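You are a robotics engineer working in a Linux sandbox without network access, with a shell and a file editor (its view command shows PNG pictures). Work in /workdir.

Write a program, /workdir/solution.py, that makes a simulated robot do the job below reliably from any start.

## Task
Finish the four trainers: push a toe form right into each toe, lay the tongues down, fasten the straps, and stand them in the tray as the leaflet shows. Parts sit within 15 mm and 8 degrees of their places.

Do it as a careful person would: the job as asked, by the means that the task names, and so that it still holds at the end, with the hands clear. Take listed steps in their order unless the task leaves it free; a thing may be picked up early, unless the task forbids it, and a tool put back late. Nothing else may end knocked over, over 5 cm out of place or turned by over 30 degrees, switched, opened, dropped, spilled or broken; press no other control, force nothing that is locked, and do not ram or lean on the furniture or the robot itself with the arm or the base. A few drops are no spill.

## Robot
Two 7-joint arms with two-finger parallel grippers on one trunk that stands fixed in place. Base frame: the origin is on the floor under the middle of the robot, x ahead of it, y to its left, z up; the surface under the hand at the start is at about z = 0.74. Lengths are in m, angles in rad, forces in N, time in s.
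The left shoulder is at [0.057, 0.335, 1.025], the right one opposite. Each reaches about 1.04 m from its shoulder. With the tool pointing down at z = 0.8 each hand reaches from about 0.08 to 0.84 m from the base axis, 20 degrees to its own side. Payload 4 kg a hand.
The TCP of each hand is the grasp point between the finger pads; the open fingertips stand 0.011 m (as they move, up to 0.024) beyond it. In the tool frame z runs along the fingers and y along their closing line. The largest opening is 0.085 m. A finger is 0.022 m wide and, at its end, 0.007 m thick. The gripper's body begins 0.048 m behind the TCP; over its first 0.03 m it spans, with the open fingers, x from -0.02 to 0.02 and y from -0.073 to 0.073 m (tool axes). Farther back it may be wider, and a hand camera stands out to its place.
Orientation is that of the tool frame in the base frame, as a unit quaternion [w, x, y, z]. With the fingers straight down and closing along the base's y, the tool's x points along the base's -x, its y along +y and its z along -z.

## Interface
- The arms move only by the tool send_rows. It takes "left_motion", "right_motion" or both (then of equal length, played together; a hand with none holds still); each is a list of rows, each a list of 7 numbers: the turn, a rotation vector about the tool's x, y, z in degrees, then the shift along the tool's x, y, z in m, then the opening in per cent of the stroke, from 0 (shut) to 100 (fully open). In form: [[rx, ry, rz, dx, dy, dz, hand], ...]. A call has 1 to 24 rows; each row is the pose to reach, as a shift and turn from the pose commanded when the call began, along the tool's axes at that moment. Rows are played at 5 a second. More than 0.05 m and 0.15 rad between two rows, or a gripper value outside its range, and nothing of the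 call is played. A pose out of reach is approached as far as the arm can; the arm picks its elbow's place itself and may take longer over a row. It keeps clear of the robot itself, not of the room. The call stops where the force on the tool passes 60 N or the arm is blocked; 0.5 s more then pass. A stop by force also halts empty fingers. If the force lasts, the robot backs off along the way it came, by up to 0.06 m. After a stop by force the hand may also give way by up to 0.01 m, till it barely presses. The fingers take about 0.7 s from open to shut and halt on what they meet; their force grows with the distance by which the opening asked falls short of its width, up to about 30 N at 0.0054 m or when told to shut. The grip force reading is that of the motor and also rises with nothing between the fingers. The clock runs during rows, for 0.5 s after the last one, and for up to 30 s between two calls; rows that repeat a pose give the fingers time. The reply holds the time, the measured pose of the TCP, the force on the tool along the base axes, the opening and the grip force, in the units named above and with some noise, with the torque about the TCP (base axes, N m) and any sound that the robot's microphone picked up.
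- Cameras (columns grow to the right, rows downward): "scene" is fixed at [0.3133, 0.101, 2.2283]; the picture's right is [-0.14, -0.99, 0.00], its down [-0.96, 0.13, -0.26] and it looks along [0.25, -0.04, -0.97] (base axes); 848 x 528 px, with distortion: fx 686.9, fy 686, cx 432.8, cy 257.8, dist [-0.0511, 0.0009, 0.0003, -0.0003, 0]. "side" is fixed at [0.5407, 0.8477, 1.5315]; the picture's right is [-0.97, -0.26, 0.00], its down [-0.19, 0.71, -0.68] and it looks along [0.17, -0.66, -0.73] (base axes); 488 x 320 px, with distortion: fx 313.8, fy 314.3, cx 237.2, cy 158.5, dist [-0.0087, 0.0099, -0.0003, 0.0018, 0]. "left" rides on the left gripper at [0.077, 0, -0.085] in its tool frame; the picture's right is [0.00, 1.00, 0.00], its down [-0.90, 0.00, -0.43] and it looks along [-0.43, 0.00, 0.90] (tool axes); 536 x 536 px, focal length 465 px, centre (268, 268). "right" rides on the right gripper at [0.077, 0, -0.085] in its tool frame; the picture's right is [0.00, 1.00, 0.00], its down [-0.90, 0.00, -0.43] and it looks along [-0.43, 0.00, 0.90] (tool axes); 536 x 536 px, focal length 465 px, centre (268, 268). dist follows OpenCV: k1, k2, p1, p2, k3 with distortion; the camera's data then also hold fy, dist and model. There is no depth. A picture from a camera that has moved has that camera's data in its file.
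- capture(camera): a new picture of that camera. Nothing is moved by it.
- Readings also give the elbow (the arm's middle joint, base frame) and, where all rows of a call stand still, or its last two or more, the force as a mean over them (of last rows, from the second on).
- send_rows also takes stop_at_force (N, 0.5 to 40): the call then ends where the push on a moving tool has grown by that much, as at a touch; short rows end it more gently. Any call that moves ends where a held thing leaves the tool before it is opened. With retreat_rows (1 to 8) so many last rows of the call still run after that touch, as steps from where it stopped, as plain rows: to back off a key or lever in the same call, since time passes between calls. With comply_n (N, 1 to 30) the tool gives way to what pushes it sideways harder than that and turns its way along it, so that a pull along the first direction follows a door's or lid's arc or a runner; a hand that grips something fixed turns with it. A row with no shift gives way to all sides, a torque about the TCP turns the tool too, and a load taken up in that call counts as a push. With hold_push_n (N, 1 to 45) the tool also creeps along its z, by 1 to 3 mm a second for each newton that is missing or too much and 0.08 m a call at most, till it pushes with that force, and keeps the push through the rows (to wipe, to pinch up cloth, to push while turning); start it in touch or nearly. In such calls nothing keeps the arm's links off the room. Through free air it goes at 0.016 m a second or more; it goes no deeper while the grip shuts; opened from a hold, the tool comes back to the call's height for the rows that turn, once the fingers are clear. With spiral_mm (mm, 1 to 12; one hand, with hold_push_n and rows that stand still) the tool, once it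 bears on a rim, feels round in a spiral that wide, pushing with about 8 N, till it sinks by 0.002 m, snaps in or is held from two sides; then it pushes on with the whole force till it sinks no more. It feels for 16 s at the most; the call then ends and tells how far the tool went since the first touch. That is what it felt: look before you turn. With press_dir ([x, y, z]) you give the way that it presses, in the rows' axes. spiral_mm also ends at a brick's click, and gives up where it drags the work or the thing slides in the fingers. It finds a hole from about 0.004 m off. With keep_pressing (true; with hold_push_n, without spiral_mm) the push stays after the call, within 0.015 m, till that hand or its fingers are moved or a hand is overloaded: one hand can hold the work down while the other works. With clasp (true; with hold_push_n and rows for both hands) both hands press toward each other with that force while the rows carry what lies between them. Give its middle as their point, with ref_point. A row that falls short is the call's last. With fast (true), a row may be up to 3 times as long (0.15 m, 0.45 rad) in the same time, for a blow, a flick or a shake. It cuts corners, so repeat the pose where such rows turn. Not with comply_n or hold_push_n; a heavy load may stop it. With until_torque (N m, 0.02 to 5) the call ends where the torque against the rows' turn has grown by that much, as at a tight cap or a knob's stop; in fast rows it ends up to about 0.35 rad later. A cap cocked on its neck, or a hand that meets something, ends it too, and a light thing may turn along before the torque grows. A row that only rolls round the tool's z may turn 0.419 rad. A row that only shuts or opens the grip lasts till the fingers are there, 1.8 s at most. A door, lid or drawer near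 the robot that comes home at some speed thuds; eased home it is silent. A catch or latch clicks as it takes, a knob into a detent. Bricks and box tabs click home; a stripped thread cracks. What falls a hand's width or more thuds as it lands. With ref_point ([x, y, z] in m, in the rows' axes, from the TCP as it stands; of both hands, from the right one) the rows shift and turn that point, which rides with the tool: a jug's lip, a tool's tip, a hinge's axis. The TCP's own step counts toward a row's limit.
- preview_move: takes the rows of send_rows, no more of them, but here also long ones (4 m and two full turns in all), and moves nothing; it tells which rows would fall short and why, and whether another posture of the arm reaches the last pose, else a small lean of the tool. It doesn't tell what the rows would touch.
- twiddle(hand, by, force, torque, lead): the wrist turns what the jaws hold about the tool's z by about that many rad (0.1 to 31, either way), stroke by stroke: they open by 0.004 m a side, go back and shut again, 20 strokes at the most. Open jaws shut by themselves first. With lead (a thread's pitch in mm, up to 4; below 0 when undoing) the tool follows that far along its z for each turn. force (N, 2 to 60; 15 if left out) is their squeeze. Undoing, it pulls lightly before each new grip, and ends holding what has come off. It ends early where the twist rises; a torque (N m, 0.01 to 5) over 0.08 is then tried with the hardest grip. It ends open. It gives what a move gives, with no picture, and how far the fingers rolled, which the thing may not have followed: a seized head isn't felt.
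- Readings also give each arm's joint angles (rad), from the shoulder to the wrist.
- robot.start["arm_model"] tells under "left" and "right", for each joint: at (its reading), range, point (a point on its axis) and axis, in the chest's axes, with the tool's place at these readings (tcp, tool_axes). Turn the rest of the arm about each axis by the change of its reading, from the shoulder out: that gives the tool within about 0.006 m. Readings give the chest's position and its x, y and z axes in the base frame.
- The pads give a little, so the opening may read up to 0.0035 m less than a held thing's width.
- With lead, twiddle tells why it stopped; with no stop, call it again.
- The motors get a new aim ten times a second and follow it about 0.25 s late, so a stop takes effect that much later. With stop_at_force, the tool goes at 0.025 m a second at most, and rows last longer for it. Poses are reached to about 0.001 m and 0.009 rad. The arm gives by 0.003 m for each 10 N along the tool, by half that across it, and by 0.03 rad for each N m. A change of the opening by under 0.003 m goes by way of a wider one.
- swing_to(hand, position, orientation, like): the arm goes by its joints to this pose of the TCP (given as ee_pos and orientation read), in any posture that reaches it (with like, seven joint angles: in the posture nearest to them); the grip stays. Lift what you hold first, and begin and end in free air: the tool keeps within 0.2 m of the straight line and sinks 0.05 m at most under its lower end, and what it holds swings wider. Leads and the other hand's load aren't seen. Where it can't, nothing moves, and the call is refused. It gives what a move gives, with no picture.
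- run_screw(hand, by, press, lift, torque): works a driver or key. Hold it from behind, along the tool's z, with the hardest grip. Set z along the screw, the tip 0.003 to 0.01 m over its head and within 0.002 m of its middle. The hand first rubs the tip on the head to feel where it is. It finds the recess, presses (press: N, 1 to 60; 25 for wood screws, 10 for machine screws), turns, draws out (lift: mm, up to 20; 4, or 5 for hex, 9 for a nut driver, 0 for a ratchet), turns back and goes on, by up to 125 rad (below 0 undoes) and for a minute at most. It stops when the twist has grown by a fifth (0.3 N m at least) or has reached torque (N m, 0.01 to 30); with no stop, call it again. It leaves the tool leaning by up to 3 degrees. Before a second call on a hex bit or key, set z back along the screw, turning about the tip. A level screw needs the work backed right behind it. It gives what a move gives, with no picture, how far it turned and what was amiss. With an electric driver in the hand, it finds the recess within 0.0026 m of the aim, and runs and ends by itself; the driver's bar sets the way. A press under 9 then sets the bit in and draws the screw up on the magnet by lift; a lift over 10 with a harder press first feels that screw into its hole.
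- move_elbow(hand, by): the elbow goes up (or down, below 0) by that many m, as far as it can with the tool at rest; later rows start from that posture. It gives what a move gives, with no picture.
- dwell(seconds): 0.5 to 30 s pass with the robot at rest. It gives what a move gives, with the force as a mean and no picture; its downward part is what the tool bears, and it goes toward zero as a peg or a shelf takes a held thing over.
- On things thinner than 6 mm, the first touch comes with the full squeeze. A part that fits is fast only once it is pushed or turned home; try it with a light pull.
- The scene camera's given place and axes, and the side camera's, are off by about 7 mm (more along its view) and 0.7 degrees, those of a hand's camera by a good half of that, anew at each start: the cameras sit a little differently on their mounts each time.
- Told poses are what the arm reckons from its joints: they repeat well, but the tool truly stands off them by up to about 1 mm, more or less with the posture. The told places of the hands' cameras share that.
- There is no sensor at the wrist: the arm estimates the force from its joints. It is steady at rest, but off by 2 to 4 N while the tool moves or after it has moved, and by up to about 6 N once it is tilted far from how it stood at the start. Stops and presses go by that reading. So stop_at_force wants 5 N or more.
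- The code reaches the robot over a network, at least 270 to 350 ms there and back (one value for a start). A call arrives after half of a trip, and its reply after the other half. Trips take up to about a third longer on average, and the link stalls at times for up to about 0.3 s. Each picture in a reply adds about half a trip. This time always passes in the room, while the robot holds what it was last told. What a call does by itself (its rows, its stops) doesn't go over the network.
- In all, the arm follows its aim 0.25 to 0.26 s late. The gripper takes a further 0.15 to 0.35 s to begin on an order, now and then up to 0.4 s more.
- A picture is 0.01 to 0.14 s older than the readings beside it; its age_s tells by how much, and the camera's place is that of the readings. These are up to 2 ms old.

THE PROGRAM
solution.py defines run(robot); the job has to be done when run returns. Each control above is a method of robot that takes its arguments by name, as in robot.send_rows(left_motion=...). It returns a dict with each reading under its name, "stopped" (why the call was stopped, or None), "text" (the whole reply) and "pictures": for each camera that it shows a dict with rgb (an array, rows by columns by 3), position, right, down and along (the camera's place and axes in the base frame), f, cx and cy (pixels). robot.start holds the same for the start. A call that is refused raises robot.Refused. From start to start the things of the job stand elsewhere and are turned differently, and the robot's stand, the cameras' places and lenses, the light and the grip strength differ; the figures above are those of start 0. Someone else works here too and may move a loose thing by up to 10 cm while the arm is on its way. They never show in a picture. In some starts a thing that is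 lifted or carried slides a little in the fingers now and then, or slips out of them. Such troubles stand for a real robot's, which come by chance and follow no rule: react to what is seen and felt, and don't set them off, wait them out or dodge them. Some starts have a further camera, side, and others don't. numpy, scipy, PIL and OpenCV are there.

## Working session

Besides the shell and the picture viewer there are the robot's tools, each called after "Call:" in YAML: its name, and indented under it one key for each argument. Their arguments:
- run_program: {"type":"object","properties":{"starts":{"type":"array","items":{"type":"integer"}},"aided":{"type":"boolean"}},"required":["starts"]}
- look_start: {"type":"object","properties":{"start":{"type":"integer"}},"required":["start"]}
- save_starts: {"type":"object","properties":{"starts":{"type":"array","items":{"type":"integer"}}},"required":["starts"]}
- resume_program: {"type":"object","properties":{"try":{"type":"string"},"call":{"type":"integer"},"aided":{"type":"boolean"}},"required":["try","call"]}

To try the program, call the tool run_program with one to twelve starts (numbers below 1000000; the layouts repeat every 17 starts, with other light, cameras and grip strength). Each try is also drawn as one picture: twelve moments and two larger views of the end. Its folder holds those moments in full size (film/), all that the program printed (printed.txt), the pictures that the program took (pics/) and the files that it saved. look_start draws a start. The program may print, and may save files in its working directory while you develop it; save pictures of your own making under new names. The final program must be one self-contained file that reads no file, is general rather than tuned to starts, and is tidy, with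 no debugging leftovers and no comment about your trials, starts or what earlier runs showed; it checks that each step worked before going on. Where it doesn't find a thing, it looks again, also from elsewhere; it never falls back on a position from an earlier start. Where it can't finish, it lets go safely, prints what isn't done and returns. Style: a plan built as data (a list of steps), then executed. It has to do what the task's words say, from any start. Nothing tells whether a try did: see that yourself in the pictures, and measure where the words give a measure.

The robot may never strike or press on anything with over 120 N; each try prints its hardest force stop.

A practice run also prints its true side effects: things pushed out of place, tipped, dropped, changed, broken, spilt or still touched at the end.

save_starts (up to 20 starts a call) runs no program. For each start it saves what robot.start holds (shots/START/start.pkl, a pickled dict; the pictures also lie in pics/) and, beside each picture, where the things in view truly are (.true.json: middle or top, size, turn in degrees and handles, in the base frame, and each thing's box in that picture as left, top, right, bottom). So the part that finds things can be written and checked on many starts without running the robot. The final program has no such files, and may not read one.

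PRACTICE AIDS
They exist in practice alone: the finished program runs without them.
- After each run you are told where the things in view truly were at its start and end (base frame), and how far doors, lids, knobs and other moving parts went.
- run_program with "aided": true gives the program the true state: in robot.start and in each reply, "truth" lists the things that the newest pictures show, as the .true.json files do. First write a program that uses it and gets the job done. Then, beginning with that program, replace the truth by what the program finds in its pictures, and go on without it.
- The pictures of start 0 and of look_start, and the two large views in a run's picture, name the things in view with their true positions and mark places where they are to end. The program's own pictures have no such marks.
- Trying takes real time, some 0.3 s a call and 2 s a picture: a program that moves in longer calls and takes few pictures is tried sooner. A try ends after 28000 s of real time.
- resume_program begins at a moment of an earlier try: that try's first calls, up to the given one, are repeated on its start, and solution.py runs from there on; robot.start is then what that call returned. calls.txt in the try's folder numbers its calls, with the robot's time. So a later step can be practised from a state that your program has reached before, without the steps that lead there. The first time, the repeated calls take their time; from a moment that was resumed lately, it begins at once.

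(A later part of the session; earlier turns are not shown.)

Call:
run_program:
  starts: [1,6,7,12]
  aided: true

```text
start 1: the program ran to its end; ended at 980 s after 398 calls; force stops 0; side effects: none; picture: runs/009_start1/film.png
truly, at the start (base frame, m): pair tray middle [0.701, 0.094, 0.752], turned -90.0 degrees; blue left trainer middle [0.72, 0.372, 0.793], turned -90.0 degrees; toe form middle [0.903, 0.505, 0.76], turned -29.0 degrees; blue right trainer middle [0.707, 0.56, 0.793], turned -49.0 degrees; toe form middle [0.909, 0.247, 0.76], turned -178.0 degrees; green left trainer middle [0.682, -0.365, 0.793], turned -78.0 degrees; toe form middle [0.887, -0.142, 0.76], turned 0.0 degrees; green right trainer middle [0.693, -0.192, 0.793], turned -86.0 degrees; toe form middle [1.007, -0.321, 0.76], turned -75.0 degrees; green right strap end middle [0.69, -0.114, 0.88], turned to 68.8 degrees (shut 0.0, open 70.0); green right inner collar middle [0.656, -0.167, 0.812], turned to -0.0 degrees (shut 0.0, open 28.0); green right strap middle [0.691, -0.132, 0.824], turned to 86.0 degrees (shut 0.0, open 88.0); green right outer collar middle [0.66, -0.223, 0.812], turned to -0.0 degrees (shut 0.0, open 28.0); green right tongue middle [0.717, -0.191, 0.845], turned to 60.0 degrees (shut 0.0, open 75.0); blue left strap end middle [0.722, 0.294, 0.88], turned to 68.8 degrees (shut 0.0, open 70.0); blue left inner collar middle [0.685, 0.344, 0.812], turned to -0.0 degrees (shut 0.0, open 28.0)
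truly, at the end (base frame, m): pair tray middle [0.701, 0.094, 0.752], turned -90.0 degrees; blue left trainer middle [0.7, 0.248, 0.798], turned -89.0 degrees; toe form middle [0.749, 0.595, 0.783], turned -51.0 degrees; blue right trainer middle [0.717, 0.571, 0.793], turned -51.0 degrees; toe form middle [0.973, 0.25, 0.76], turned -161.0 degrees; green left trainer middle [0.7, 0.039, 0.798], turned -90.0 degrees; toe form middle [0.933, -0.158, 0.76], turned -11.0 degrees; green right trainer middle [0.71, -0.189, 0.793], turned -89.0 degrees; toe form middle [0.748, -0.189, 0.783], turned -88.0 degrees; blue left outer collar middle [0.665, 0.277, 0.817], turned to -0.0 degrees (shut 0.0, open 28.0); blue left strap end middle [0.704, 0.171, 0.884], turned to 69.0 degrees (shut 0.0, open 70.0); blue left inner collar middle [0.666, 0.22, 0.817], turned to -0.0 degrees (shut 0.0, open 28.0); blue left tongue middle [0.696, 0.249, 0.825], turned to -0.0 degrees (shut 0.0, open 75.0); green right outer collar middle [0.676, -0.219, 0.812], turned to -0.0 degrees (shut 0.0, open 28.0); blue left strap middle [0.704, 0.189, 0.829], turned to 86.2 degrees (shut 0.0, open 88.0); green right inner collar middle [0.675, -0.162, 0.812], turned to -0.0 degrees (shut 0.0, open 28.0)
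truly, parts that move: green right strap end turns from 0 (shut) to 70 (open) degrees: 68.8 at the start, -0 to 69.3 on the way, -0 at the end; green right inner collar turns from 0 (shut) to 28 (open) degrees: -0 at the start, -0 to 2 on the way, -0 at the end; green right strap turns from 0 (shut) to 88 (open) degrees: 86 at the start, -0 to 86.6 on the way, -0 at the end; green right outer collar turns from 0 (shut) to 28 (open) degrees: -0 at the start, -0 to 3.5 on the way, -0 at the end; green right tongue turns from 0 (shut) to 75 (open) degrees: 60 at the start, -0 to 60 on the way, -0 at the end; blue left strap end turns from 0 (shut) to 70 (open) degrees: 68.8 at the start, 68.8 to 69 on the way, 69 at the end; blue left inner collar turns from 0 (shut) to 28 (open) degrees: -0 at the start, -0 to -0 on the way, -0 at the end; blue left strap turns from 0 (shut) to 88 (open) degrees: 86 at the start, 86 to 86.2 on the way, 86.2 at the end
lue right trainer
#371 t917 recover
  #374 saw blue right trainer (0.714,0.571,39) err(-3.1,-0.4,-0.1) z0.740 tilt0 T/S [-0.0, -0.0] form [40. -1. 43.] tilt 0
  #377 saw tray (0.699,0.094,0) err(-2.0,0.3,0.2) z0.740 tilt0
#377 t933 move_shoe blue right trainer None
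blue right trainer in its bay: found no way to move the blue right trainer
#377 t933 recover
  #380 saw blue right trainer (0.714,0.570,39) err(-3.5,-0.7,0.3) z0.740 tilt0 T/S [-0.0, -0.0] form [40. -1. 43.] tilt 0
not done: blue right trainer in its bay
  #382 saw blue left trainer (0.718,0.371,-0) err(-2.4,-0.8,-0.3) z0.740 tilt0 T/S [-0.0, 86.1]
  #384 saw tray (0.698,0.093,0) err(-3.0,-0.6,0.3) z0.740 tilt0
#384 t948 move_shoe blue left trainer [left cost 0.4 at [0.684 0.371 0.864] yaw -1 tilt 5 roll 0]
   #392 send_rows stopped in row 8 (left hand): the force on the tool changed by as much as was asked; the commanded pose now lies on the row's line, as far along as the tool got [-2.0, 1.3, 1.6]
  #397 saw blue left trainer (0.698,0.248,1) err(-1.5,0.4,0.2) z0.745 tilt0 T/S [-0.0, 86.2]
END 398 calls 980.2 s; cpu 65
                                                                                                                                                                                                                                                                                                                                                                                                                                                                                                                                                                                                                                                                                                                                                                                                                                                                                                                                                                                                                                                                                                                                                                                                                                                                                                                                                                                                                                                        .

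start 6: the program ran to its end; ended at 898 s after 374 calls; force stops 0; side effects: none; picture: runs/009_start6/film.png
truly, at the start (base frame, m): pair tray middle [0.711, 0.089, 0.752], turned -91.0 degrees; blue left trainer middle [0.698, 0.365, 0.793], turned -90.0 degrees; toe form middle [0.905, 0.494, 0.76], turned 179.0 degrees; blue right trainer middle [0.71, 0.528, 0.793], turned -77.0 degrees; toe form middle [0.893, 0.297, 0.76], turned 179.0 degrees; green left trainer middle [0.685, -0.331, 0.793], turned -94.0 degrees; toe form middle [0.902, -0.191, 0.76], turned -101.0 degrees; green right trainer middle [0.679, -0.201, 0.793], turned -95.0 degrees; toe form middle [0.969, -0.318, 0.76], turned -8.0 degrees; blue left strap end middle [0.702, 0.288, 0.88], turned to 68.8 degrees (shut 0.0, open 70.0); blue left inner collar middle [0.664, 0.337, 0.812], turned to -0.0 degrees (shut 0.0, open 28.0); blue left outer collar middle [0.663, 0.394, 0.812], turned to -0.0 degrees (shut 0.0, open 28.0); blue left strap middle [0.701, 0.306, 0.824], turned to 86.0 degrees (shut 0.0, open 88.0); blue left tongue middle [0.722, 0.366, 0.845], turned to 60.0 degrees (shut 0.0, open 75.0); blue right outer collar middle [0.683, 0.492, 0.812], turned to -0.0 degrees (shut 0.0, open 28.0); green right strap end middle [0.689, -0.124, 0.88], turned to 68.8 degrees (shut 0.0, open 70.0)
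truly, at the end (base frame, m): pair tray middle [0.711, 0.089, 0.752], turned -91.0 degrees; blue left trainer middle [0.712, 0.247, 0.798], turned -91.0 degrees; toe form middle [0.903, 0.517, 0.76], turned 175.0 degrees; blue right trainer middle [0.71, 0.528, 0.793], turned -77.0 degrees; toe form middle [0.936, 0.266, 0.76], turned -167.0 degrees; green left trainer middle [0.685, -0.331, 0.793], turned -94.0 degrees; toe form middle [0.779, 0.038, 0.765], turned -91.0 degrees; green right trainer middle [0.708, -0.063, 0.798], turned -91.0 degrees; toe form middle [0.969, -0.318, 0.76], turned -8.0 degrees; green left strap end middle [0.683, -0.409, 0.879], turned to 68.9 degrees (shut 0.0, open 70.0); green left inner collar middle [0.648, -0.357, 0.812], turned to -0.0 degrees (shut 0.0, open 28.0); green left outer collar middle [0.652, -0.3, 0.812], turned to -0.0 degrees (shut 0.0, open 28.0); green left tongue middle [0.68, -0.33, 0.82], turned to -0.0 degrees (shut 0.0, open 75.0); green left strap middle [0.683, -0.391, 0.824], turned to 86.1 degrees (shut 0.0, open 88.0); blue left outer collar middle [0.678, 0.276, 0.817], turned to -0.0 degrees (shut 0.0, open 28.0); blue left strap end middle [0.715, 0.169, 0.884], turned to 69.0 degrees (shut 0.0, open 70.0)
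truly, parts that move: blue left strap end turns from 0 (shut) to 70 (open) degrees: 68.8 at the start, 68.8 to 69 on the way, 69 at the end; blue left inner collar turns from 0 (shut) to 28 (open) degrees: -0 at the start, -0 to -0 on the way, -0 at the end; blue left outer collar turns from 0 (shut) to 28 (open) degrees: -0 at the start, -0 to -0 on the way, -0 at the end; blue left strap turns from 0 (shut) to 88 (open) degrees: 86 at the start, 86 to 86.2 on the way, 86.2 at the end; blue left tongue turns from 0 (shut) to 75 (open) degrees: 60 at the start, -0 to 60 on the way, -0 at the end; blue right outer collar turns from 0 (shut) to 28 (open) degrees: -0 at the start, -0 to -0 on the way, -0 at the end; green right strap end turns from 0 (shut) to 70 (open) degrees: 68.8 at the start, 68.8 to 69 on the way, 69 at the end; blue right inner collar turns from 0 (shut) to 28 (open) degrees: -0 at the start, -0 to -0 on the way, -0 at the end
344 saw blue right trainer (0.711,0.530,13) err(0.8,2.3,-0.2) z0.740 tilt0 T/S [-0.0, 86.1]
  #347 saw tray (0.713,0.091,-1) err(2.4,2.1,0.3) z0.740 tilt0
#347 t835 move_shoe blue right trainer None
blue right trainer in its bay: found no way to move the blue right trainer
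#347 t835 recover
  #350 saw blue right trainer (0.711,0.530,13) err(1.3,2.4,-0.2) z0.740 tilt0 T/S [-0.0, 86.1]
  #353 saw tray (0.714,0.091,-1) err(2.9,2.4,0.2) z0.740 tilt0
#353 t850 move_shoe blue right trainer None
blue right trainer in its bay: found no way to move the blue right trainer
#353 t850 recover
  #356 saw blue right trainer (0.711,0.530,13) err(0.8,2.3,0.0) z0.740 tilt0 T/S [-0.0, 86.1]
not done: blue right trainer in its bay
  #358 saw blue left trainer (0.699,0.366,0) err(1.1,1.5,0.2) z0.740 tilt0 T/S [-0.0, 86.1]
  #360 saw tray (0.711,0.092,-1) err(-0.2,3.0,0.2) z0.740 tilt0
#360 t866 move_shoe blue left trainer [left cost 0.4 at [0.666 0.366 0.864] yaw 0 tilt 5 roll 0]
  #373 saw blue left trainer (0.713,0.248,-0) err(0.8,1.2,0.8) z0.745 tilt0 T/S [-0.0, 86.2]
END 374 calls 897.6 s; cpu 118
                                                                                                                                                                                                                                                                                                                                                                                                                                                                                                                                                                                                                                                                                                                                                                                                                                                                                                                                                                                                                                                                                                                                                                                                                                                                                                                                                                                                                                                        .

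start 7: the program ran to its end; ended at 979 s after 423 calls; force stops 1, the hardest at 69 N; side effects: none; picture: runs/009_start7/film.png
truly, at the start (base frame, m): pair tray middle [0.702, 0.077, 0.752], turned 92.0 degrees; blue left trainer middle [0.713, 0.369, 0.793], turned -86.0 degrees; toe form middle [1.005, 0.399, 0.76], turned -76.0 degrees; blue right trainer middle [0.698, 0.489, 0.793], turned -90.0 degrees; toe form middle [0.883, 0.368, 0.76], turned -179.0 degrees; green left trainer middle [0.673, -0.352, 0.793], turned -89.0 degrees; toe form middle [0.957, -0.19, 0.76], turned -85.0 degrees; green right trainer middle [0.706, -0.227, 0.793], turned -89.0 degrees; toe form middle [0.894, -0.353, 0.76], turned 23.0 degrees; green right strap end middle [0.708, -0.15, 0.88], turned to 68.8 degrees (shut 0.0, open 70.0); green right inner collar middle [0.67, -0.2, 0.812], turned to -0.0 degrees (shut 0.0, open 28.0); green right strap middle [0.707, -0.167, 0.824], turned to 86.0 degrees (shut 0.0, open 88.0); green right outer collar middle [0.672, -0.257, 0.812], turned to -0.0 degrees (shut 0.0, open 28.0); green right tongue middle [0.73, -0.227, 0.845], turned to 60.0 degrees (shut 0.0, open 75.0); blue left strap end middle [0.722, 0.292, 0.88], turned to 68.8 degrees (shut 0.0, open 70.0); green left outer collar middle [0.638, -0.323, 0.812], turned to -0.0 degrees (shut 0.0, open 28.0)
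truly, at the end (base frame, m): pair tray middle [0.702, 0.077, 0.752], turned 92.0 degrees; blue left trainer middle [0.791, 0.385, 0.793], turned -81.0 degrees; toe form middle [0.756, 0.49, 0.783], turned -92.0 degrees; blue right trainer middle [0.706, 0.491, 0.793], turned -91.0 degrees; toe form middle [0.928, 0.367, 0.76], turned 160.0 degrees; green left trainer middle [0.673, -0.352, 0.793], turned -89.0 degrees; toe form middle [0.987, -0.19, 0.76], turned -77.0 degrees; green right trainer middle [0.694, 0.232, 0.798], turned 91.0 degrees; toe form middle [0.763, 0.376, 0.807], turned -101.0 degrees; green left strap end middle [0.677, -0.429, 0.879], turned to 68.9 degrees (shut 0.0, open 70.0); green left outer collar middle [0.638, -0.323, 0.812], turned to -0.0 degrees (shut 0.0, open 28.0); green left inner collar middle [0.639, -0.38, 0.812], turned to -0.0 degrees (shut 0.0, open 28.0); green left tongue middle [0.668, -0.351, 0.82], turned to -0.0 degrees (shut 0.0, open 75.0); green left strap middle [0.676, -0.411, 0.824], turned to 86.1 degrees (shut 0.0, open 88.0); green right strap end middle [0.693, 0.154, 0.884], turned to 69.2 degrees (shut 0.0, open 70.0); green right tongue middle [0.698, 0.233, 0.825], turned to -0.0 degrees (shut 0.0, open 75.0)
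truly, parts that move: green right strap end turns from 0 (shut) to 70 (open) degrees: 68.8 at the start, 68.8 to 69.2 on the way, 69.2 at the end; green right inner collar turns from 0 (shut) to 28 (open) degrees: -0 at the start, -0 to -0 on the way, -0 at the end; green right strap turns from 0 (shut) to 88 (open) degrees: 86 at the start, 86 to 86.5 on the way, 86.5 at the end; green right outer collar turns from 0 (shut) to 28 (open) degrees: -0 at the start, -0 to -0 on the way, -0 at the end; green right tongue turns from 0 (shut) to 75 (open) degrees: 60 at the start, -0 to 60 on the way, -0 at the end; blue left strap end turns from 0 (shut) to 70 (open) degrees: 68.8 at the start, 68.8 to 70.4 on the way, 70.4 at the end; green left outer collar turns from 0 (shut) to 28 (open) degrees: -0 at the start, -0 to -0 on the way, -0 at the end; blue left inner collar turns from 0 (shut) to 28 (open) degrees: -0 at the start, -0 to 6.6 on the way, -0 at the end
740 tilt0 T/S [-0.0, -0.0] form [50. -0. 43.] tilt 1
  #407 saw tray (0.699,0.077,-178) err(-2.7,-0.4,-0.3) z0.740 tilt0
#407 t937 move_shoe blue right trainer None
blue right trainer in its bay: found no way to move the blue right trainer
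#407 t937 recover
  #410 saw blue right trainer (0.707,0.491,-1) err(1.4,0.1,0.1) z0.740 tilt0 T/S [-0.0, -0.0] form [50. -0. 43.] tilt 1
  #413 saw tray (0.699,0.077,-178) err(-3.2,-0.2,-0.3) z0.740 tilt0
#413 t952 move_shoe blue right trainer None
blue right trainer in its bay: found no way to move the blue right trainer
#413 t952 recover
  #416 saw blue right trainer (0.707,0.491,-1) err(1.4,0.1,0.1) z0.740 tilt0 T/S [-0.0, -0.0] form [50. -0. 43.] tilt 1
  #419 saw tray (0.699,0.077,-178) err(-3.2,-0.4,-0.2) z0.740 tilt0
#419 t967 move_shoe blue right trainer None
blue right trainer in its bay: found no way to move the blue right trainer
#419 t967 recover
  #422 saw blue right trainer (0.707,0.491,-1) err(1.4,0.1,0.1) z0.740 tilt0 T/S [-0.0, -0.0] form [50. -0. 43.] tilt 1
not done: blue right trainer in its bay
END 423 calls 978.4 s; cpu 86
                                                                                                                                                                                                                                                                                                                                                                                                                                                                                                                                                                                                                                                                                                                                                                                                                                                                                                                                                                                                                                                                                                                                                                                                                                                                                                                                                                                                                                                        .

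start 12: the program ran to its end; ended at 1177 s after 485 calls; force stops 0; side effects: none; picture: runs/009_start12/film.png
truly, at the start (base frame, m): pair tray middle [0.648, 0.081, 0.752], turned -86.0 degrees; blue left trainer middle [0.633, 0.384, 0.793], turned -89.0 degrees; toe form middle [0.895, 0.481, 0.76], turned 95.0 degrees; blue right trainer middle [0.655, 0.543, 0.793], turned -81.0 degrees; toe form middle [0.843, 0.291, 0.76], turned 179.0 degrees; green left trainer middle [0.665, -0.417, 0.793], turned -62.0 degrees; toe form middle [0.877, -0.185, 0.76], turned -175.0 degrees; green right trainer middle [0.661, -0.245, 0.793], turned -91.0 degrees; toe form middle [0.851, -0.359, 0.76], turned 174.0 degrees; green right strap end middle [0.666, -0.168, 0.88], turned to 68.8 degrees (shut 0.0, open 70.0); blue left strap end middle [0.638, 0.307, 0.88], turned to 68.8 degrees (shut 0.0, open 70.0); green right inner collar middle [0.627, -0.217, 0.812], turned to -0.0 degrees (shut 0.0, open 28.0); green right strap middle [0.665, -0.186, 0.824], turned to 86.0 degrees (shut 0.0, open 88.0); blue left inner collar middle [0.599, 0.356, 0.812], turned to -0.0 degrees (shut 0.0, open 28.0); green right tongue middle [0.685, -0.247, 0.845], turned to 60.0 degrees (shut 0.0, open 75.0); green right outer collar middle [0.626, -0.274, 0.812], turned to -0.0 degrees (shut 0.0, open 28.0)
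truly, at the end (base frame, m): pair tray middle [0.648, 0.081, 0.752], turned -86.0 degrees; blue left trainer middle [0.638, 0.235, 0.798], turned -86.0 degrees; toe form middle [0.634, 0.126, 0.795], turned -86.0 degrees; blue right trainer middle [0.643, 0.132, 0.798], turned -85.0 degrees; toe form middle [0.721, -0.248, 0.783], turned -92.0 degrees; green left trainer middle [0.652, 0.028, 0.798], turned -86.0 degrees; toe form middle [0.915, -0.162, 0.76], turned -159.0 degrees; green right trainer middle [0.68, -0.245, 0.793], turned -92.0 degrees; toe form middle [0.688, 0.237, 0.788], turned -84.0 degrees; blue left outer collar middle [0.601, 0.262, 0.817], turned to -0.0 degrees (shut 0.0, open 28.0); blue left tongue middle [0.633, 0.235, 0.825], turned to -0.0 degrees (shut 0.0, open 75.0); blue left inner collar middle [0.605, 0.205, 0.817], turned to -0.0 degrees (shut 0.0, open 28.0); blue left strap end middle [0.638, 0.268, 0.816], turned to -0.0 degrees (shut 0.0, open 70.0); blue left strap middle [0.641, 0.218, 0.83], turned to -0.0 degrees (shut 0.0, open 88.0); green right outer collar middle [0.644, -0.273, 0.812], turned to -0.0 degrees (shut 0.0, open 28.0); blue right inner collar middle [0.606, 0.157, 0.817], turned to -0.0 degrees (shut 0.0, open 28.0)
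truly, parts that move: green right strap end turns from 0 (shut) to 70 (open) degrees: 68.8 at the start, -0 to 69.2 on the way, -0 at the end; blue left strap end turns from 0 (shut) to 70 (open) degrees: 68.8 at the start, -0 to 69.3 on the way, -0 at the end; green right inner collar turns from 0 (shut) to 28 (open) degrees: -0 at the start, -0 to 4 on the way, -0 at the end; green right strap turns from 0 (shut) to 88 (open) degrees: 86 at the start, -0 to 86.5 on the way, -0 at the end; blue left inner collar turns from 0 (shut) to 28 (open) degrees: -0 at the start, -0 to 7.1 on the way, -0 at the end; green right tongue turns from 0 (shut) to 75 (open) degrees: 60 at the start, -0 to 60 on the way, -0 at the end; green right outer collar turns from 0 (shut) to 28 (open) degrees: -0 at the start, -0 to 6.3 on the way, -0 at the end; blue left strap turns from 0 (shut) to 88 (open) degrees: 86 at the start, -0 to 86.6 on the way, -0 at the end
ay (0.647,0.080,4) err(-1.0,-1.0,-0.0) z0.740 tilt0
#452 t1098 move_shoe blue right trainer [left cost 1.7 at [0.662 0.545 0.864] yaw 9 tilt 10 roll 0]
   #462 send_rows stopped in row 8 (left hand): the force on the tool changed by as much as was asked; the commanded pose now lies on the row's line, as far along as the tool got [-2.1, -1.3, 1.1]
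  #467 saw blue right trainer (0.644,0.132,4) err(0.7,0.5,-1.1) z0.745 tilt0 T/S [-0.0, -0.0] form [-9. -5. 55.] tilt 17
  #469 saw blue left trainer (0.643,0.383,1) err(0.9,0.5,-0.2) z0.740 tilt0 T/S [-0.0, -0.0] form [51. -1. 43.] tilt 1
  #471 saw tray (0.649,0.081,4) err(1.0,-0.4,0.2) z0.740 tilt0
#471 t1145 move_shoe blue left trainer [left cost 1.4 at [0.609 0.383 0.864] yaw 1 tilt 10 roll 0]
   #479 send_rows stopped in row 8 (left hand): the force on the tool changed by as much as was asked; the commanded pose now lies on the row's line, as far along as the tool got [-2.1, -1.0, -0.9]
  #484 saw blue left trainer (0.638,0.235,4) err(0.2,0.1,0.4) z0.745 tilt0 T/S [-0.0, -0.0] form [50. -1. 48.] tilt 1
END 485 calls 1177.2 s; cpu 58
                                                                                                                                                                                                                                                                                                                                                                                                                                                                                                                                                                                                                                                                                                                                                                                                                                                                                                                                                                                                                                                                                                                                                                                                                                                                                                                                                                                                                                                        .
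```

```bash
cd /workdir && cut -c1-230 runs/009_start1/printed.txt | sed 's/the force on the tool changed by as much as was asked; the commanded pose now lies on the row.s line, as far along as the tool got/TOUCH/' | head -130
```

```text
#14 t35 read_label
  #19 saw blue right trainer (0.705,0.560,41) err(-2.2,0.4,-0.0) z0.740 tilt0 T/S [60.0, 86.0]
#19 t64 put_form_in blue right trainer
  #21 saw form (0.900,0.505,60) err(-2.9,0.0,-0.7) z0.740 tilt0
#21 t68 pick_form form [left cost 2.1 at [0.874 0.459 0.817] yaw 60 tilt 39 roll 0]
     gap 0.0363
  #31 saw blue right trainer (0.705,0.561,42) err(-2.5,0.8,0.8) z0.740 tilt0 T/S [60.0]
  #42 saw blue right trainer (0.705,0.562,40) err(-2.4,-0.8,-0.6) z0.740 tilt0 T/S [60.0, 86.3] form [-8. -2. 57.] tilt 17
#42 t122 stroke blue right trainer form_pushes 15
      #47 TRUE MOVE toe form0 [0.702 0.556 0.797] -> [0.734 0.582 0.782] yaw -51.0 tilt 2
      #47 TRUE MOVE blue right trainer [0.707 0.563 0.793] -> [0.716 0.57  0.793] yaw -51.0 tilt 0
      #48 TRUE MOVE toe form0 [0.734 0.582 0.782] -> [0.748 0.594 0.783] yaw -51.0 tilt 0
  #53 saw blue right trainer (0.713,0.570,39) err(-2.8,-0.2,0.1) z0.740 tilt0 T/S [60.0, 87.2] form [40. -1. 43.] tilt 0
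  #55 saw blue left trainer (0.718,0.372,-0) err(-1.9,-0.4,-0.1) z0.740 tilt0 T/S [60.0, 86.0]
#55 t152 put_form_in blue left trainer
  #57 saw form (0.906,0.247,-88) err(-2.6,0.2,0.4) z0.740 tilt0
#57 t156 pick_form form [left cost 5.6 at [0.898 0.258 0.827] yaw -92 tilt 26 roll -24]
      #63 TRUE MOVE toe form1 [0.909 0.247 0.76 ] -> [0.928 0.247 0.76 ] yaw -169.0 tilt 0
   #63 send_rows stopped in row 1 (left hand): the held thing left the tool; the commanded pose is now the measured one [0.0, 1.3, 1.9]
   #64 send_rows stopped in row 3 (left hand): the held thing left the tool; the commanded pose is now the measured one [-1.2, 0.9, 0.6]
toe form in the blue left trainer: the left hand was stopped on its way
#64 t175 recover
  #69 saw blue left trainer (0.718,0.371,-0) err(-2.4,-0.9,-0.3) z0.740 tilt0 T/S [60.0, 86.0]
#69 t188 put_form_in blue left trainer
  #71 saw form (0.924,0.247,-79) err(-2.9,-0.1,-0.4) z0.740 tilt0
#71 t192 pick_form form [left cost 5.3 at [0.912 0.257 0.827] yaw -84 tilt 26 roll -24]
      #77 TRUE MOVE toe form1 [0.927 0.247 0.76 ] -> [0.945 0.247 0.76 ] yaw -162.0 tilt 0
      #78 TRUE MOVE toe form1 [0.945 0.247 0.76 ] -> [0.938 0.248 0.76 ] yaw -163.0 tilt 0
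   #78 send_rows stopped in row 5 (left hand): the held thing left the tool; the commanded pose is now the measured one [-1.6, 1.1, -1.5]
toe form in the blue left trainer: the left hand was stopped on its way
#78 t211 recover
  #83 saw blue left trainer (0.718,0.371,-1) err(-2.4,-1.3,-0.5) z0.740 tilt0 T/S [60.0, 86.0]
#83 t223 put_form_in blue left trainer
  #85 saw form (0.936,0.248,-73) err(-2.4,-0.2,0.1) z0.740 tilt0
#85 t228 pick_form form [left cost 5.4 at [0.924 0.26  0.828] yaw -81 tilt 31 roll -24]
      #91 TRUE MOVE toe form1 [0.938 0.248 0.76 ] -> [0.955 0.247 0.76 ] yaw -162.0 tilt 0
   #91 send_rows stopped in row 1 (left hand): the held thing left the tool; the commanded pose is now the measured one [-1.1, 0.5, -2.4]
toe form in the blue left trainer: the left hand holds nothing
#92 t246 recover
  #96 saw blue left trainer (0.718,0.371,-0) err(-1.9,-0.6,-0.1) z0.740 tilt0 T/S [60.0, 86.0]
#96 t256 put_form_in blue left trainer
  #99 saw form (0.885,-0.143,90) err(-1.6,-0.6,-0.4) z0.740 tilt0
#99 t264 pick_form form [right cost 6.3 at [ 0.877 -0.14   0.826] yaw 97 tilt 28 roll 20]
      #105 TRUE MOVE toe form2 [ 0.887 -0.142  0.76 ] -> [ 0.906 -0.146  0.76 ] yaw -4.0 tilt 0
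      #106 TRUE MOVE toe form2 [ 0.906 -0.146  0.76 ] -> [ 0.9   -0.147  0.76 ] yaw -4.0 tilt 0
   #106 send_rows stopped in row 4 (right hand): the held thing left the tool; the commanded pose is now the measured one [0.3, 0.9, -0.7]
toe form in the blue left trainer: the right hand was stopped on its way
#106 t284 recover
  #111 saw blue left trainer (0.718,0.371,-1) err(-1.9,-1.1,-0.7) z0.740 tilt0 T/S [60.0, 86.0]
not done: toe form in the blue left trainer
  #115 saw green right trainer (0.692,-0.192,4) err(-1.2,-0.3,-0.4) z0.740 tilt0 T/S [60.0, 86.0]
#115 t307 put_form_in green right trainer
  #117 saw form (1.006,-0.322,14) err(-1.5,-0.6,-1.0) z0.740 tilt0
#117 t312 pick_form form [right cost 0.0 at [ 0.952 -0.335  0.816] yaw 14 tilt 45 roll 0]
     gap 0.0359
  #127 saw green right trainer (0.692,-0.191,4) err(-0.8,0.7,0.1) z0.740 tilt0 T/S [60.0, 86.0]
  #138 saw green right trainer (0.694,-0.190,4) err(-1.4,0.1,-0.3) z0.740 tilt0 T/S [60.0, 86.2] form [-1. -2. 54.] tilt 15
#138 t357 stroke green right trainer form_pushes 15
      #143 TRUE MOVE green right trainer [ 0.695 -0.19   0.793] -> [ 0.71  -0.189  0.793] yaw -89.0 tilt 0
      #143 TRUE MOVE toe form3 [ 0.694 -0.192  0.794] -> [ 0.729 -0.19   0.782] yaw -88.0 tilt 2
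      #144 TRUE MOVE toe form3 [ 0.729 -0.19   0.782] -> [ 0.748 -0.189  0.783] yaw -88.0 tilt 0
  #149 saw green right trainer (0.710,-0.190,1) err(-0.4,-0.7,-0.2) z0.740 tilt0 T/S [60.0, 86.5] form [38. -1. 43.] tilt 0
  #151 saw green left trainer (0.681,-0.365,12) err(-1.0,0.1,-0.1) z0.740 tilt0 T/S [60.0, 86.0]
#151 t388 put_form_in green left trainer
  #153 saw form (0.899,-0.148,85) err(-1.1,-0.6,-0.6) z0.740 tilt0
#153 t392 pick_form form [right cost 7.2 at [ 0.892 -0.14   0.827] yaw 89 tilt 26 roll 24]
      #159 TRUE MOVE toe form2 [ 0.9   -0.147  0.76 ] -> [ 0.918 -0.151  0.76 ] yaw -8.0 tilt 0
   #159 send_rows stopped in row 1 (right hand): the held thing left the tool; the commanded pose is now the measured one [0.3, 0.0, 4.1]
toe form in the green left trainer: the right hand holds nothing
#160 t410 recover
  #165 saw green left trainer (0.681,-0.365,12) err(-1.0,0.1,-0.1) z0.740 tilt0 T/S [60.0, 86.0]
#165 t421 put_form_in green left trainer
  #168 saw form (0.951,0.252,108) err(-3.8,4.8,-179.8) z0.740 tilt0
#168 t429 pick_form form [left cost 7.5 at [0.935 0.268 0.828] yaw -85 tilt 38 roll -24]
      #174 TRUE MOVE toe form1 [0.955 0.247 0.76 ] -> [0.974 0.249 0.76 ] yaw -161.0 tilt 0
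   #174 send_rows stopped in row 1 (left hand): the held thing left the tool; the commanded pose is now the measured one [0.4, 1.0, 1.4]
   #175 send_rows stopped in row 3 (left hand): the held thing left the tool; the commanded pose is now the measured one [0.3, 0.4, -1.8]
toe form in the green left trainer: the left hand was stopped on its way
#175 t448 recover
  #180 saw green left trainer (0.681,-0.365,12) err(-0.5,0.2,-0.1) z0.740 tilt0 T/S [60.0, 86.0]
#180 t463 put_form_in green left trainer
#180 t463 search form
  #184 saw form (0.915,-0.153,82) err(-1.7,-0.7,0.4) z0.740 tilt0
#184 t473 pick_form form [right cost 6.2 at [ 0.908 -0.148  0.828] yaw 91 tilt 31 roll 24]
      #190 TRUE MOVE toe form2 [ 0.917 -0.152  0.76 ] -> [ 0.934 -0.158  0.76 ] yaw -11.0 tilt 0
   #190 send_rows stopped in row 1 (right hand): the held thing left the tool; the commanded pose is now the measured one [-0.1, -0.7, 3.6]
toe form in the green left trainer: the right hand holds nothing
#191 t492 recover
  #196 saw green left trainer (0.681,-0.365,12) err(-0.5,0.2,0.2) z0.740 tilt0 T/S [60.0, 86.0]
#196 t503 put_form_in green left trainer
#196 t503 search form
  #202 saw form (0.971,0.250,-71) err(-2.3,-0.3,0.1) z0.740 tilt0
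#202 t516 nudge_form form None
toe form in the green left trainer: found no way to get at a toe form
#202 t516 recover
  #205 saw green left trainer (0.681,-0.365,12) err(-0.9,-0.2,-0.3) z0.740 tilt0 T/S [60.0, 86.0]
not done: toe form in the green left trainer
  #208 saw blue right trainer (0.714,0.570,39) err(-2.4,0.1,0.3) z0.740 tilt0 T/S [60.0, 87.2] form [40. -1. 43.] tilt 0
#208 t533 stroke blue right trainer tongue_strokes 7
   #214 send_rows stopped in row 6 (left hand): TOUCH [1.4, 1.8, 3.5]
  #219 saw blue right trainer (0.713,0.570,39) err(-2.6,-0.6,-0.0) z0.740 tilt0 T/S [-0.0, 87.3] form [41. -2. 43.] tilt 0
  #221 saw blue left trainer (0.718,0.371,-0) err(-1.9,-1.1,-0.4) z0.740 tilt0 T/S [60.0, 86.0]
#221 t564 stroke blue left trainer tongue_strokes 7
  #232 saw blue left trainer (0.718,0.371,-0) err(-2.4,-1.1,-0.4) z0.740 tilt0 T/S [-0.0, 86.1]
  #235 saw green right trainer (0.709,-0.189,1) err(-0.9,-0.4,-0.1) z0.740 tilt0 T/S [60.0, 86.5] form [38. -1. 43.] tilt 0
#235 t598 stroke green right trainer tongue_strokes 7
   #241 send_rows stopped in row 6 (right hand): TOUCH [0.7, 1.2, 2.0]
  #246 saw green right trainer (0.708,-0.189,1) err(-1.9,-0.4,0.2) z0.740 tilt0 T/S [-0.0, 86.6] form [38. -1. 43.] tilt 0
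  #248 saw green left trainer (0.681,-0.365,12) err(-1.0,0.3,-0.3) z0.740 tilt0 T/S [60.0, 86.0]
#248 t629 stroke green left trainer tongue_strokes 7
   #254 send_rows stopped in row 6 (right hand): TOUCH [-0.4, 1.3, 1.9]
  #259 saw green left trainer (0.681,-0.365,12) err(-0.9,-0.4,0.1) z0.740 tilt0 T/S [-0.0, 86.1]
  #262 saw blue right trainer (0.714,0.571,39) err(-2.2,-0.3,-0.0) z0.740 tilt0 T/S [-0.0, 87.3] form [41. -2. 43.] tilt 0
#262 t661 stroke blue right trainer strap_strokes 9
   #268 send_rows stopped in row 8 (left hand): TOUCH [-0.1, 0.1, 1.4]
  #273 saw blue right trainer (0.714,0.571,39) err(-3.1,-0.4,0.3) z0.740 tilt0 T/S [-0.0, -0.0] form [40. -1. 43.] tilt 0
  #275 saw blue left trainer (0.718,0.371,-0) err(-1.9,-1.1,-0.4) z0.740 tilt0 T/S [-0.0, 86.1]
#275 t692 move_shoe blue left trainer None
strap of the blue left trainer fastened: found no way to move the blue left trainer
#275 t692 recover
  #277 saw blue left trainer (0.718,0.371,-1) err(-1.9,-0.7,-0.6) z0.740 tilt0 T/S [-0.0, 86.1]
#277 t696 move_shoe blue left trainer None
strap of the blue left trainer fastened: found no way to move the blue left trainer
#277 t696 recover
  #279 saw blue left trainer (0.718,0.371,-1) err(-2.4,-0.7,-0.6) z0.740 tilt0 T/S [-0.0, 86.1]
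#279 t700 move_shoe blue left trainer None
strap of the blue left trainer fastened: found no way to move the blue left trainer
#279 t700 recover
  #281 saw blue left trainer (0.718,0.371,-1) err(-2.4,-0.7,-0.6) z0.740 tilt0 T/S [-0.0, 86.1]
#281 t704 move_shoe blue left trainer None
```

View /workdir/runs/009_start1/film.png

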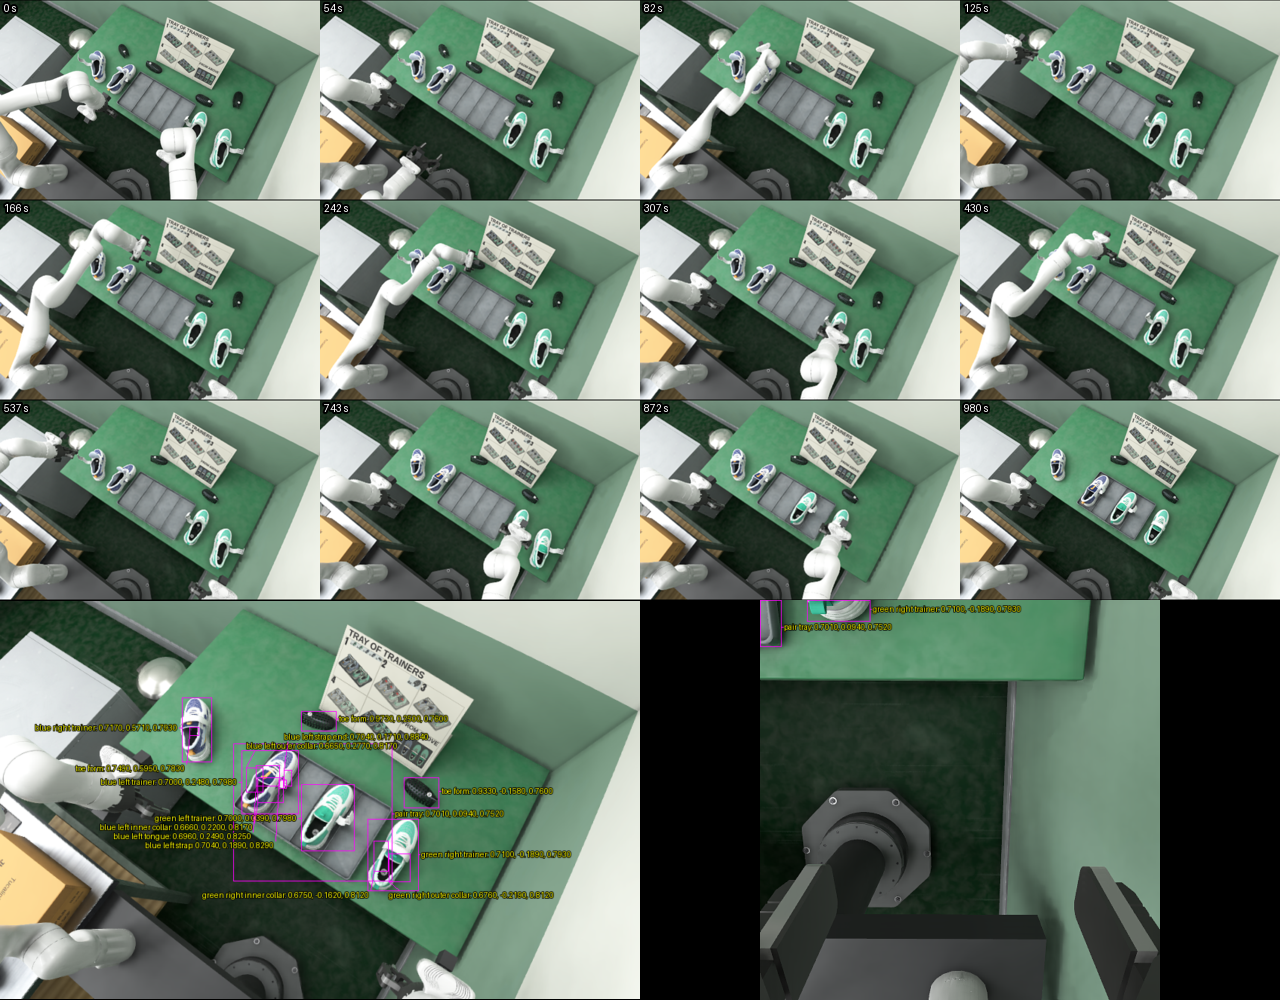

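```bash
cd /workdir && cat > dev/p.sh <<'EOF'
#!/bin/bash
# p.sh run [from] [to]
cut -c1-400 /workdir/runs/$1/printed.txt | sed 's/the force on the tool changed by as much as was asked; the commanded pose now lies on the row.s line, as far along as the tool got/TOUCH/; s/; the commanded pose is now the measured one//; s/ trainer//g; s/send_rows stopped in //; s/ z0.740 tilt0//' | grep -v '^ *\.$' | sed -n "${2:-1},${3:-\$}p" | cut -c1-200
EOF
chmod +x dev/p.sh; dev/p.sh 009_start1 130 | grep -v saw | grep -v recover | uniq | head -40; echo ======; dev/p.sh 009_start6 | grep -v recover | grep -v 'saw [bg]' | head -70
```

```text
#281 t704 move_shoe blue left None
strap of the blue left fastened: found no way to move the blue left
not done: strap of the blue left fastened
#286 t716 stroke green right strap_strokes 9
#299 t747 move_shoe green left None
strap of the green left fastened: found no way to move the green left
#301 t751 move_shoe green left None
strap of the green left fastened: found no way to move the green left
#303 t755 move_shoe green left None
strap of the green left fastened: found no way to move the green left
#305 t759 move_shoe green left None
strap of the green left fastened: found no way to move the green left
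not done: strap of the green left fastened
#312 t772 move_shoe green left [right cost 1.3 at [ 0.649 -0.372  0.864] yaw 12 tilt 5 roll 0]
   #322 row 8 (right hand): TOUCH [-0.7, 1.3, 0.7]
#332 t820 move_shoe green right None
green right in its bay: found no way to move the green right
#338 t834 move_shoe green right None
green right in its bay: found no way to move the green right
#344 t849 move_shoe green right None
green right in its bay: found no way to move the green right
#350 t864 move_shoe green right None
green right in its bay: found no way to move the green right
not done: green right in its bay
#359 t886 move_shoe blue right None
blue right in its bay: found no way to move the blue right
#365 t902 move_shoe blue right None
blue right in its bay: found no way to move the blue right
#371 t917 move_shoe blue right None
blue right in its bay: found no way to move the blue right
#377 t933 move_shoe blue right None
blue right in its bay: found no way to move the blue right
not done: blue right in its bay
#384 t948 move_shoe blue left [left cost 0.4 at [0.684 0.371 0.864] yaw -1 tilt 5 roll 0]
   #392 row 8 (left hand): TOUCH [-2.0, 1.3, 1.6]
END 398 calls 980.2 s; cpu 65
                                                                                                                                                                                                        
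======
#14 t32 read_label
#19 t60 put_form_in blue right
  #21 saw form (0.893,0.298,-91) err(-0.4,1.3,0.2)
#21 t64 pick_form form [left cost 4.6 at [0.886 0.322 0.823] yaw -91 tilt 20 roll -20]
      #27 TRUE MOVE toe form1 [0.893 0.297 0.76 ] -> [0.919 0.29  0.76 ] yaw -167.0 tilt 0
   #28 row 4 (left hand): the held thing left the tool [0.4, 1.3, -1.7]
toe form in the blue right: the left hand was stopped on its way
#33 t93 put_form_in blue right
  #35 saw form (0.905,0.495,-91) err(-0.3,1.1,-0.4)
#35 t97 pick_form form [left cost 5.4 at [0.897 0.5   0.827] yaw -87 tilt 26 roll -24]
      #41 TRUE MOVE toe form0 [0.905 0.494 0.76 ] -> [0.915 0.495 0.762] yaw -179.0 tilt 5
      #42 TRUE MOVE toe form0 [0.915 0.495 0.762] -> [0.907 0.496 0.76 ] yaw -174.0 tilt 0
   #42 row 4 (left hand): the held thing left the tool [0.4, 0.0, -1.8]
toe form in the blue right: the left hand was stopped on its way
#47 t127 put_form_in blue right
  #50 saw form (0.904,-0.192,-10) err(2.1,-0.8,0.6)
#50 t135 pick_form form [right cost 0.5 at [ 0.887 -0.189  0.815] yaw -10 tilt 30 roll 0]
     gap 0.0554
#58 t152 set_form_down [right cost 1.5 at [0.694 0.04  0.803] yaw -1 tilt 30 roll 0]
      #61 TRUE MOVE toe form2 [0.71  0.04  0.798] -> [0.711 0.04  0.765] yaw -91.0 tilt 0
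  #67 saw form (0.712,0.040,-1) err(1.2,0.0,-0.1) z0.745 tilt0
#67 t168 pick_form form [left cost 1.1 at [0.657 0.041 0.819] yaw -1 tilt 45 roll 0]
      #75 TRUE MOVE toe form2 [0.711 0.04  0.765] -> [0.724 0.039 0.765] yaw -91.0 tilt 0
   #75 row 4 (left hand): the held thing left the tool [-3.6, 0.9, 8.4]
toe form in the blue right: the left hand was stopped on its way
      #76 TRUE MOVE toe form2 [0.724 0.039 0.765] -> [0.779 0.038 0.765] yaw -91.0 tilt 0
#80 t200 put_form_in blue right
  #82 saw form (0.906,0.498,-83) err(0.3,1.7,0.8)
#82 t204 nudge_form form None
toe form in the blue right: found no way to get at a toe form
not done: toe form in the blue right
#86 t213 put_form_in blue left
  #88 saw form (0.917,0.292,-77) err(-0.1,1.8,-0.2)
#88 t218 pick_form form [left cost 4.6 at [0.899 0.32  0.826] yaw -84 tilt 28 roll -20]
      #94 TRUE MOVE toe form1 [0.917 0.29  0.76 ] -> [0.937 0.27  0.76 ] yaw -161.0 tilt 0
   #95 row 3 (left hand): the held thing left the tool [0.2, -0.1, -1.3]
toe form in the blue left: the left hand was stopped on its way
#100 t248 put_form_in blue left
  #102 saw form (0.907,0.498,-84) err(0.6,1.8,0.3)
#102 t253 nudge_form form [left cost 1.5 at [0.941 0.464 0.82 ] yaw 11 tilt 35 roll 0]
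      #109 TRUE MOVE toe form0 [0.906 0.496 0.76 ] -> [0.878 0.509 0.76 ] yaw 169.0 tilt 0
  #116 saw form (0.878,0.510,-100) err(0.3,1.4,0.8)
#116 t282 pick_form form [left cost 3.5 at [0.87  0.492 0.824] yaw 89 tilt 34 roll 16]
      #122 TRUE MOVE toe form0 [0.878 0.509 0.76 ] -> [0.903 0.517 0.76 ] yaw 175.0 tilt 0
   #122 row 3 (left hand): the held thing left the tool [-0.2, 1.7, -0.6]
toe form in the blue left: the left hand holds nothing
#127 t312 put_form_in blue left
  #129 saw form (0.903,0.518,-94) err(0.3,1.4,0.7)
#129 t318 nudge_form form None
toe form in the blue left: found no way to get at a toe form
#131 t322 put_form_in blue left
  #133 saw form (0.903,0.518,-94) err(0.3,1.4,0.7)
#133 t327 nudge_form form None
toe form in the blue left: found no way to get at a toe form
not done: toe form in the blue left
#138 t339 put_form_in green right
  #141 saw form (0.903,0.518,-94) err(0.3,1.4,0.7)
#141 t347 nudge_form form None
toe form in the green right: found no way to get at a toe form
#144 t354 put_form_in green right
  #147 saw form (0.903,0.518,-94) err(0.3,1.4,0.7)
#147 t362 nudge_form form None
toe form in the green right: found no way to get at a toe form
#150 t370 put_form_in green right
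  #153 saw form (0.903,0.518,-94) err(0.5,1.4,1.3)
#153 t377 nudge_form form None
toe form in the green right: found no way to get at a toe form
#156 t385 put_form_in green right
  #159 saw form (0.904,0.518,-94) err(0.8,1.4,0.7)
#159 t393 nudge_form form None
```

```bash
cd /workdir && dev/p.sh 009_start7 | grep -v recover | head -90
```

```text
#16 t39 read_label
  #21 saw blue right (0.699,0.489,-0) err(1.4,0.2,-0.4) T/S [60.0, 86.0]
#21 t67 put_form_in blue right
  #23 saw form (1.006,0.399,13) err(1.5,0.1,-1.0)
#23 t71 pick_form form [left cost 0.2 at [0.953 0.387 0.816] yaw 13 tilt 45 roll 0]
     gap 0.0372
  #33 saw blue right (0.699,0.490,0) err(1.4,0.7,0.1) T/S [60.0]
  #44 saw blue right (0.701,0.490,-1) err(1.4,0.1,-0.7) T/S [60.0, 86.2] form [-11.  -1.  57.] tilt 18
#44 t116 stroke blue right form_pushes 15
      #49 TRUE MOVE toe form0 [0.689 0.489 0.797] -> [0.738 0.488 0.782] yaw -93.0 tilt 0
      #50 TRUE MOVE toe form0 [0.738 0.488 0.782] -> [0.756 0.489 0.783] yaw -92.0 tilt 2
  #55 saw blue right (0.707,0.491,-1) err(1.4,-0.2,-0.3) T/S [60.0, 86.4] form [50. -0. 43.] tilt 1
  #57 saw blue left (0.715,0.369,4) err(1.8,-0.2,0.3) T/S [60.0, 86.0]
#57 t145 put_form_in blue left
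  #60 saw form (0.892,-0.354,112) err(-2.0,-1.4,-0.5)
#60 t152 pick_form form [right cost 2.0 at [ 0.887 -0.354  0.822] yaw -74 tilt 32 roll -12]
     gap 0.0487
#68 t172 set_form_down [right cost 8.2 at [0.65  0.023 0.81 ] yaw -24 tilt 32 roll -12]
      #71 TRUE MOVE toe form3 [0.654 0.027 0.792] -> [0.654 0.027 0.77 ] yaw 73.0 tilt 11
   #71 row 8 (right hand): TOUCH [-0.6, 0.7, -0.1]
#77 t189 search form
  #81 saw form (0.653,0.027,161) err(-0.5,-1.1,-0.5) z0.745 tilt0
#81 t196 pick_form form [left cost 1.0 at [0.658 0.025 0.817] yaw -19 tilt 10 roll -0]
     gap 0.0504
#90 t218 set_form_down [left cost 3.0 at [0.645 0.024 0.802] yaw -178 tilt 10 roll -0]
      #93 TRUE MOVE toe form3 [0.649 0.024 0.782] -> [0.649 0.024 0.765] yaw -88.0 tilt 1
   #93 row 6 (left hand): TOUCH [-0.1, 0.2, 1.1]
  #99 saw form (0.649,0.024,2) err(0.5,1.2,-0.0) z0.745 tilt0
#99 t250 pick_form form [left cost 1.5 at [0.596 0.022 0.82 ] yaw 2 tilt 39 roll 0]
     gap 0.0389
  #109 saw blue left (0.715,0.369,5) err(1.7,0.1,0.8) T/S [60.0, 86.0]
      #114 TRUE MOVE blue left [0.713 0.369 0.793] -> [0.751 0.372 0.793] yaw -82.0 tilt 0
      #114 TRUE MOVE toe form1 [0.883 0.368 0.76 ] -> [0.896 0.368 0.76 ] yaw 179.0 tilt 0
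  #122 saw blue left (0.752,0.373,8) err(0.7,1.1,0.1) T/S [60.0, 88.0] form [-28.  -0.  80.] tilt 24
#122 t297 stroke blue left form_pushes 15
   #127 row 5 (left hand): TOUCH [-0.9, 0.0, 2.3]
      #128 TRUE MOVE blue left [0.752 0.375 0.793] -> [0.79  0.385 0.793] yaw -81.0 tilt 0
      #128 TRUE MOVE toe form1 [0.896 0.368 0.76 ] -> [0.928 0.367 0.76 ] yaw 160.0 tilt 0
   #128 row 7 (left hand): the force on the tool passed its limit at 69 N (the readings are from after the stop) [0.9, 0.2, 6.2]
toe form in the blue left: the left hand was stopped on its way
  #134 saw blue left (0.790,0.386,9) err(0.2,1.1,-0.2) T/S [59.9, 88.0] form [-29.  -5.  67.] tilt 35
#134 t321 put_form_in blue left
  #137 saw form (0.956,-0.192,5) err(-1.1,-1.8,-0.0)
#137 t329 pick_form form [right cost 1.0 at [ 0.922 -0.195  0.816] yaw 5 tilt 30 roll 0]
      #143 TRUE MOVE toe form2 [ 0.957 -0.19   0.76 ] -> [ 0.965 -0.191  0.76 ] yaw -85.0 tilt 0
      #144 TRUE MOVE toe form2 [ 0.965 -0.191  0.76 ] -> [ 0.987 -0.19   0.76 ] yaw -77.0 tilt 0
   #144 row 5 (right hand): the held thing left the tool [0.4, 0.3, 0.2]
toe form in the blue left: the right hand was stopped on its way
  #149 saw blue left (0.790,0.385,9) err(0.4,0.4,0.2) T/S [59.9, 88.0] form [-29.  -5.  67.] tilt 35
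#149 t355 put_form_in blue left
  #151 saw form (0.927,0.367,-110) err(-0.5,0.4,0.5)
#151 t358 nudge_form form None
toe form in the blue left: found no way to get at a toe form
  #153 saw blue left (0.791,0.386,9) err(0.7,1.1,0.1) T/S [59.9, 88.0] form [-29.  -5.  67.] tilt 35
#153 t362 put_form_in blue left
  #155 saw form (0.928,0.368,-110) err(-0.0,0.7,0.2)
#155 t365 nudge_form form None
toe form in the blue left: found no way to get at a toe form
  #157 saw blue left (0.791,0.386,9) err(0.8,0.8,-0.0) T/S [59.9, 88.0] form [-29.  -5.  67.] tilt 35
not done: toe form in the blue left
  #161 saw green right (0.704,-0.228,1) err(-2.2,-1.1,0.1) T/S [60.0, 86.0]
#161 t377 put_form_in green right
  #164 saw form (0.927,0.367,-109) err(-0.8,0.4,0.8)
#164 t385 nudge_form form None
toe form in the green right: found no way to get at a toe form
  #167 saw green right (0.704,-0.228,1) err(-2.2,-0.7,-0.3) T/S [60.0, 86.0]
#167 t392 put_form_in green right
  #170 saw form (0.927,0.367,-109) err(-0.8,0.4,0.8)
#170 t399 nudge_form form None
toe form in the green right: found no way to get at a toe form
  #173 saw green right (0.705,-0.228,1) err(-1.2,-0.7,-0.3) T/S [60.0, 86.0]
#173 t406 put_form_in green right
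  #176 saw form (0.928,0.367,-109) err(-0.3,0.3,0.8)
#176 t414 nudge_form form None
toe form in the green right: found no way to get at a toe form
  #179 saw green right (0.704,-0.228,1) err(-1.7,-0.7,-0.0) T/S [60.0, 86.0]
#179 t421 put_form_in green right
  #182 saw form (0.928,0.368,-110) err(-0.5,0.9,0.2)
#182 t428 nudge_form form None
toe form in the green right: found no way to get at a toe form
  #185 saw green right (0.704,-0.228,1) err(-1.7,-0.7,-0.3) T/S [60.0, 86.0]
not done: toe form in the green right
  #187 saw green left (0.671,-0.352,1) err(-1.5,-0.2,-0.1) T/S [60.0, 86.0]
#187 t439 put_form_in green left
  #190 saw form (0.927,0.367,-110) err(-0.7,0.4,0.2)
#190 t446 nudge_form form None
toe form in the green left: found no way to get at a toe form
  #193 saw green left (0.671,-0.353,1) err(-1.5,-0.7,-0.4) T/S [60.0, 86.0]
#193 t454 put_form_in green left
  #196 saw form (0.927,0.367,-110) err(-0.7,0.4,0.2)
```

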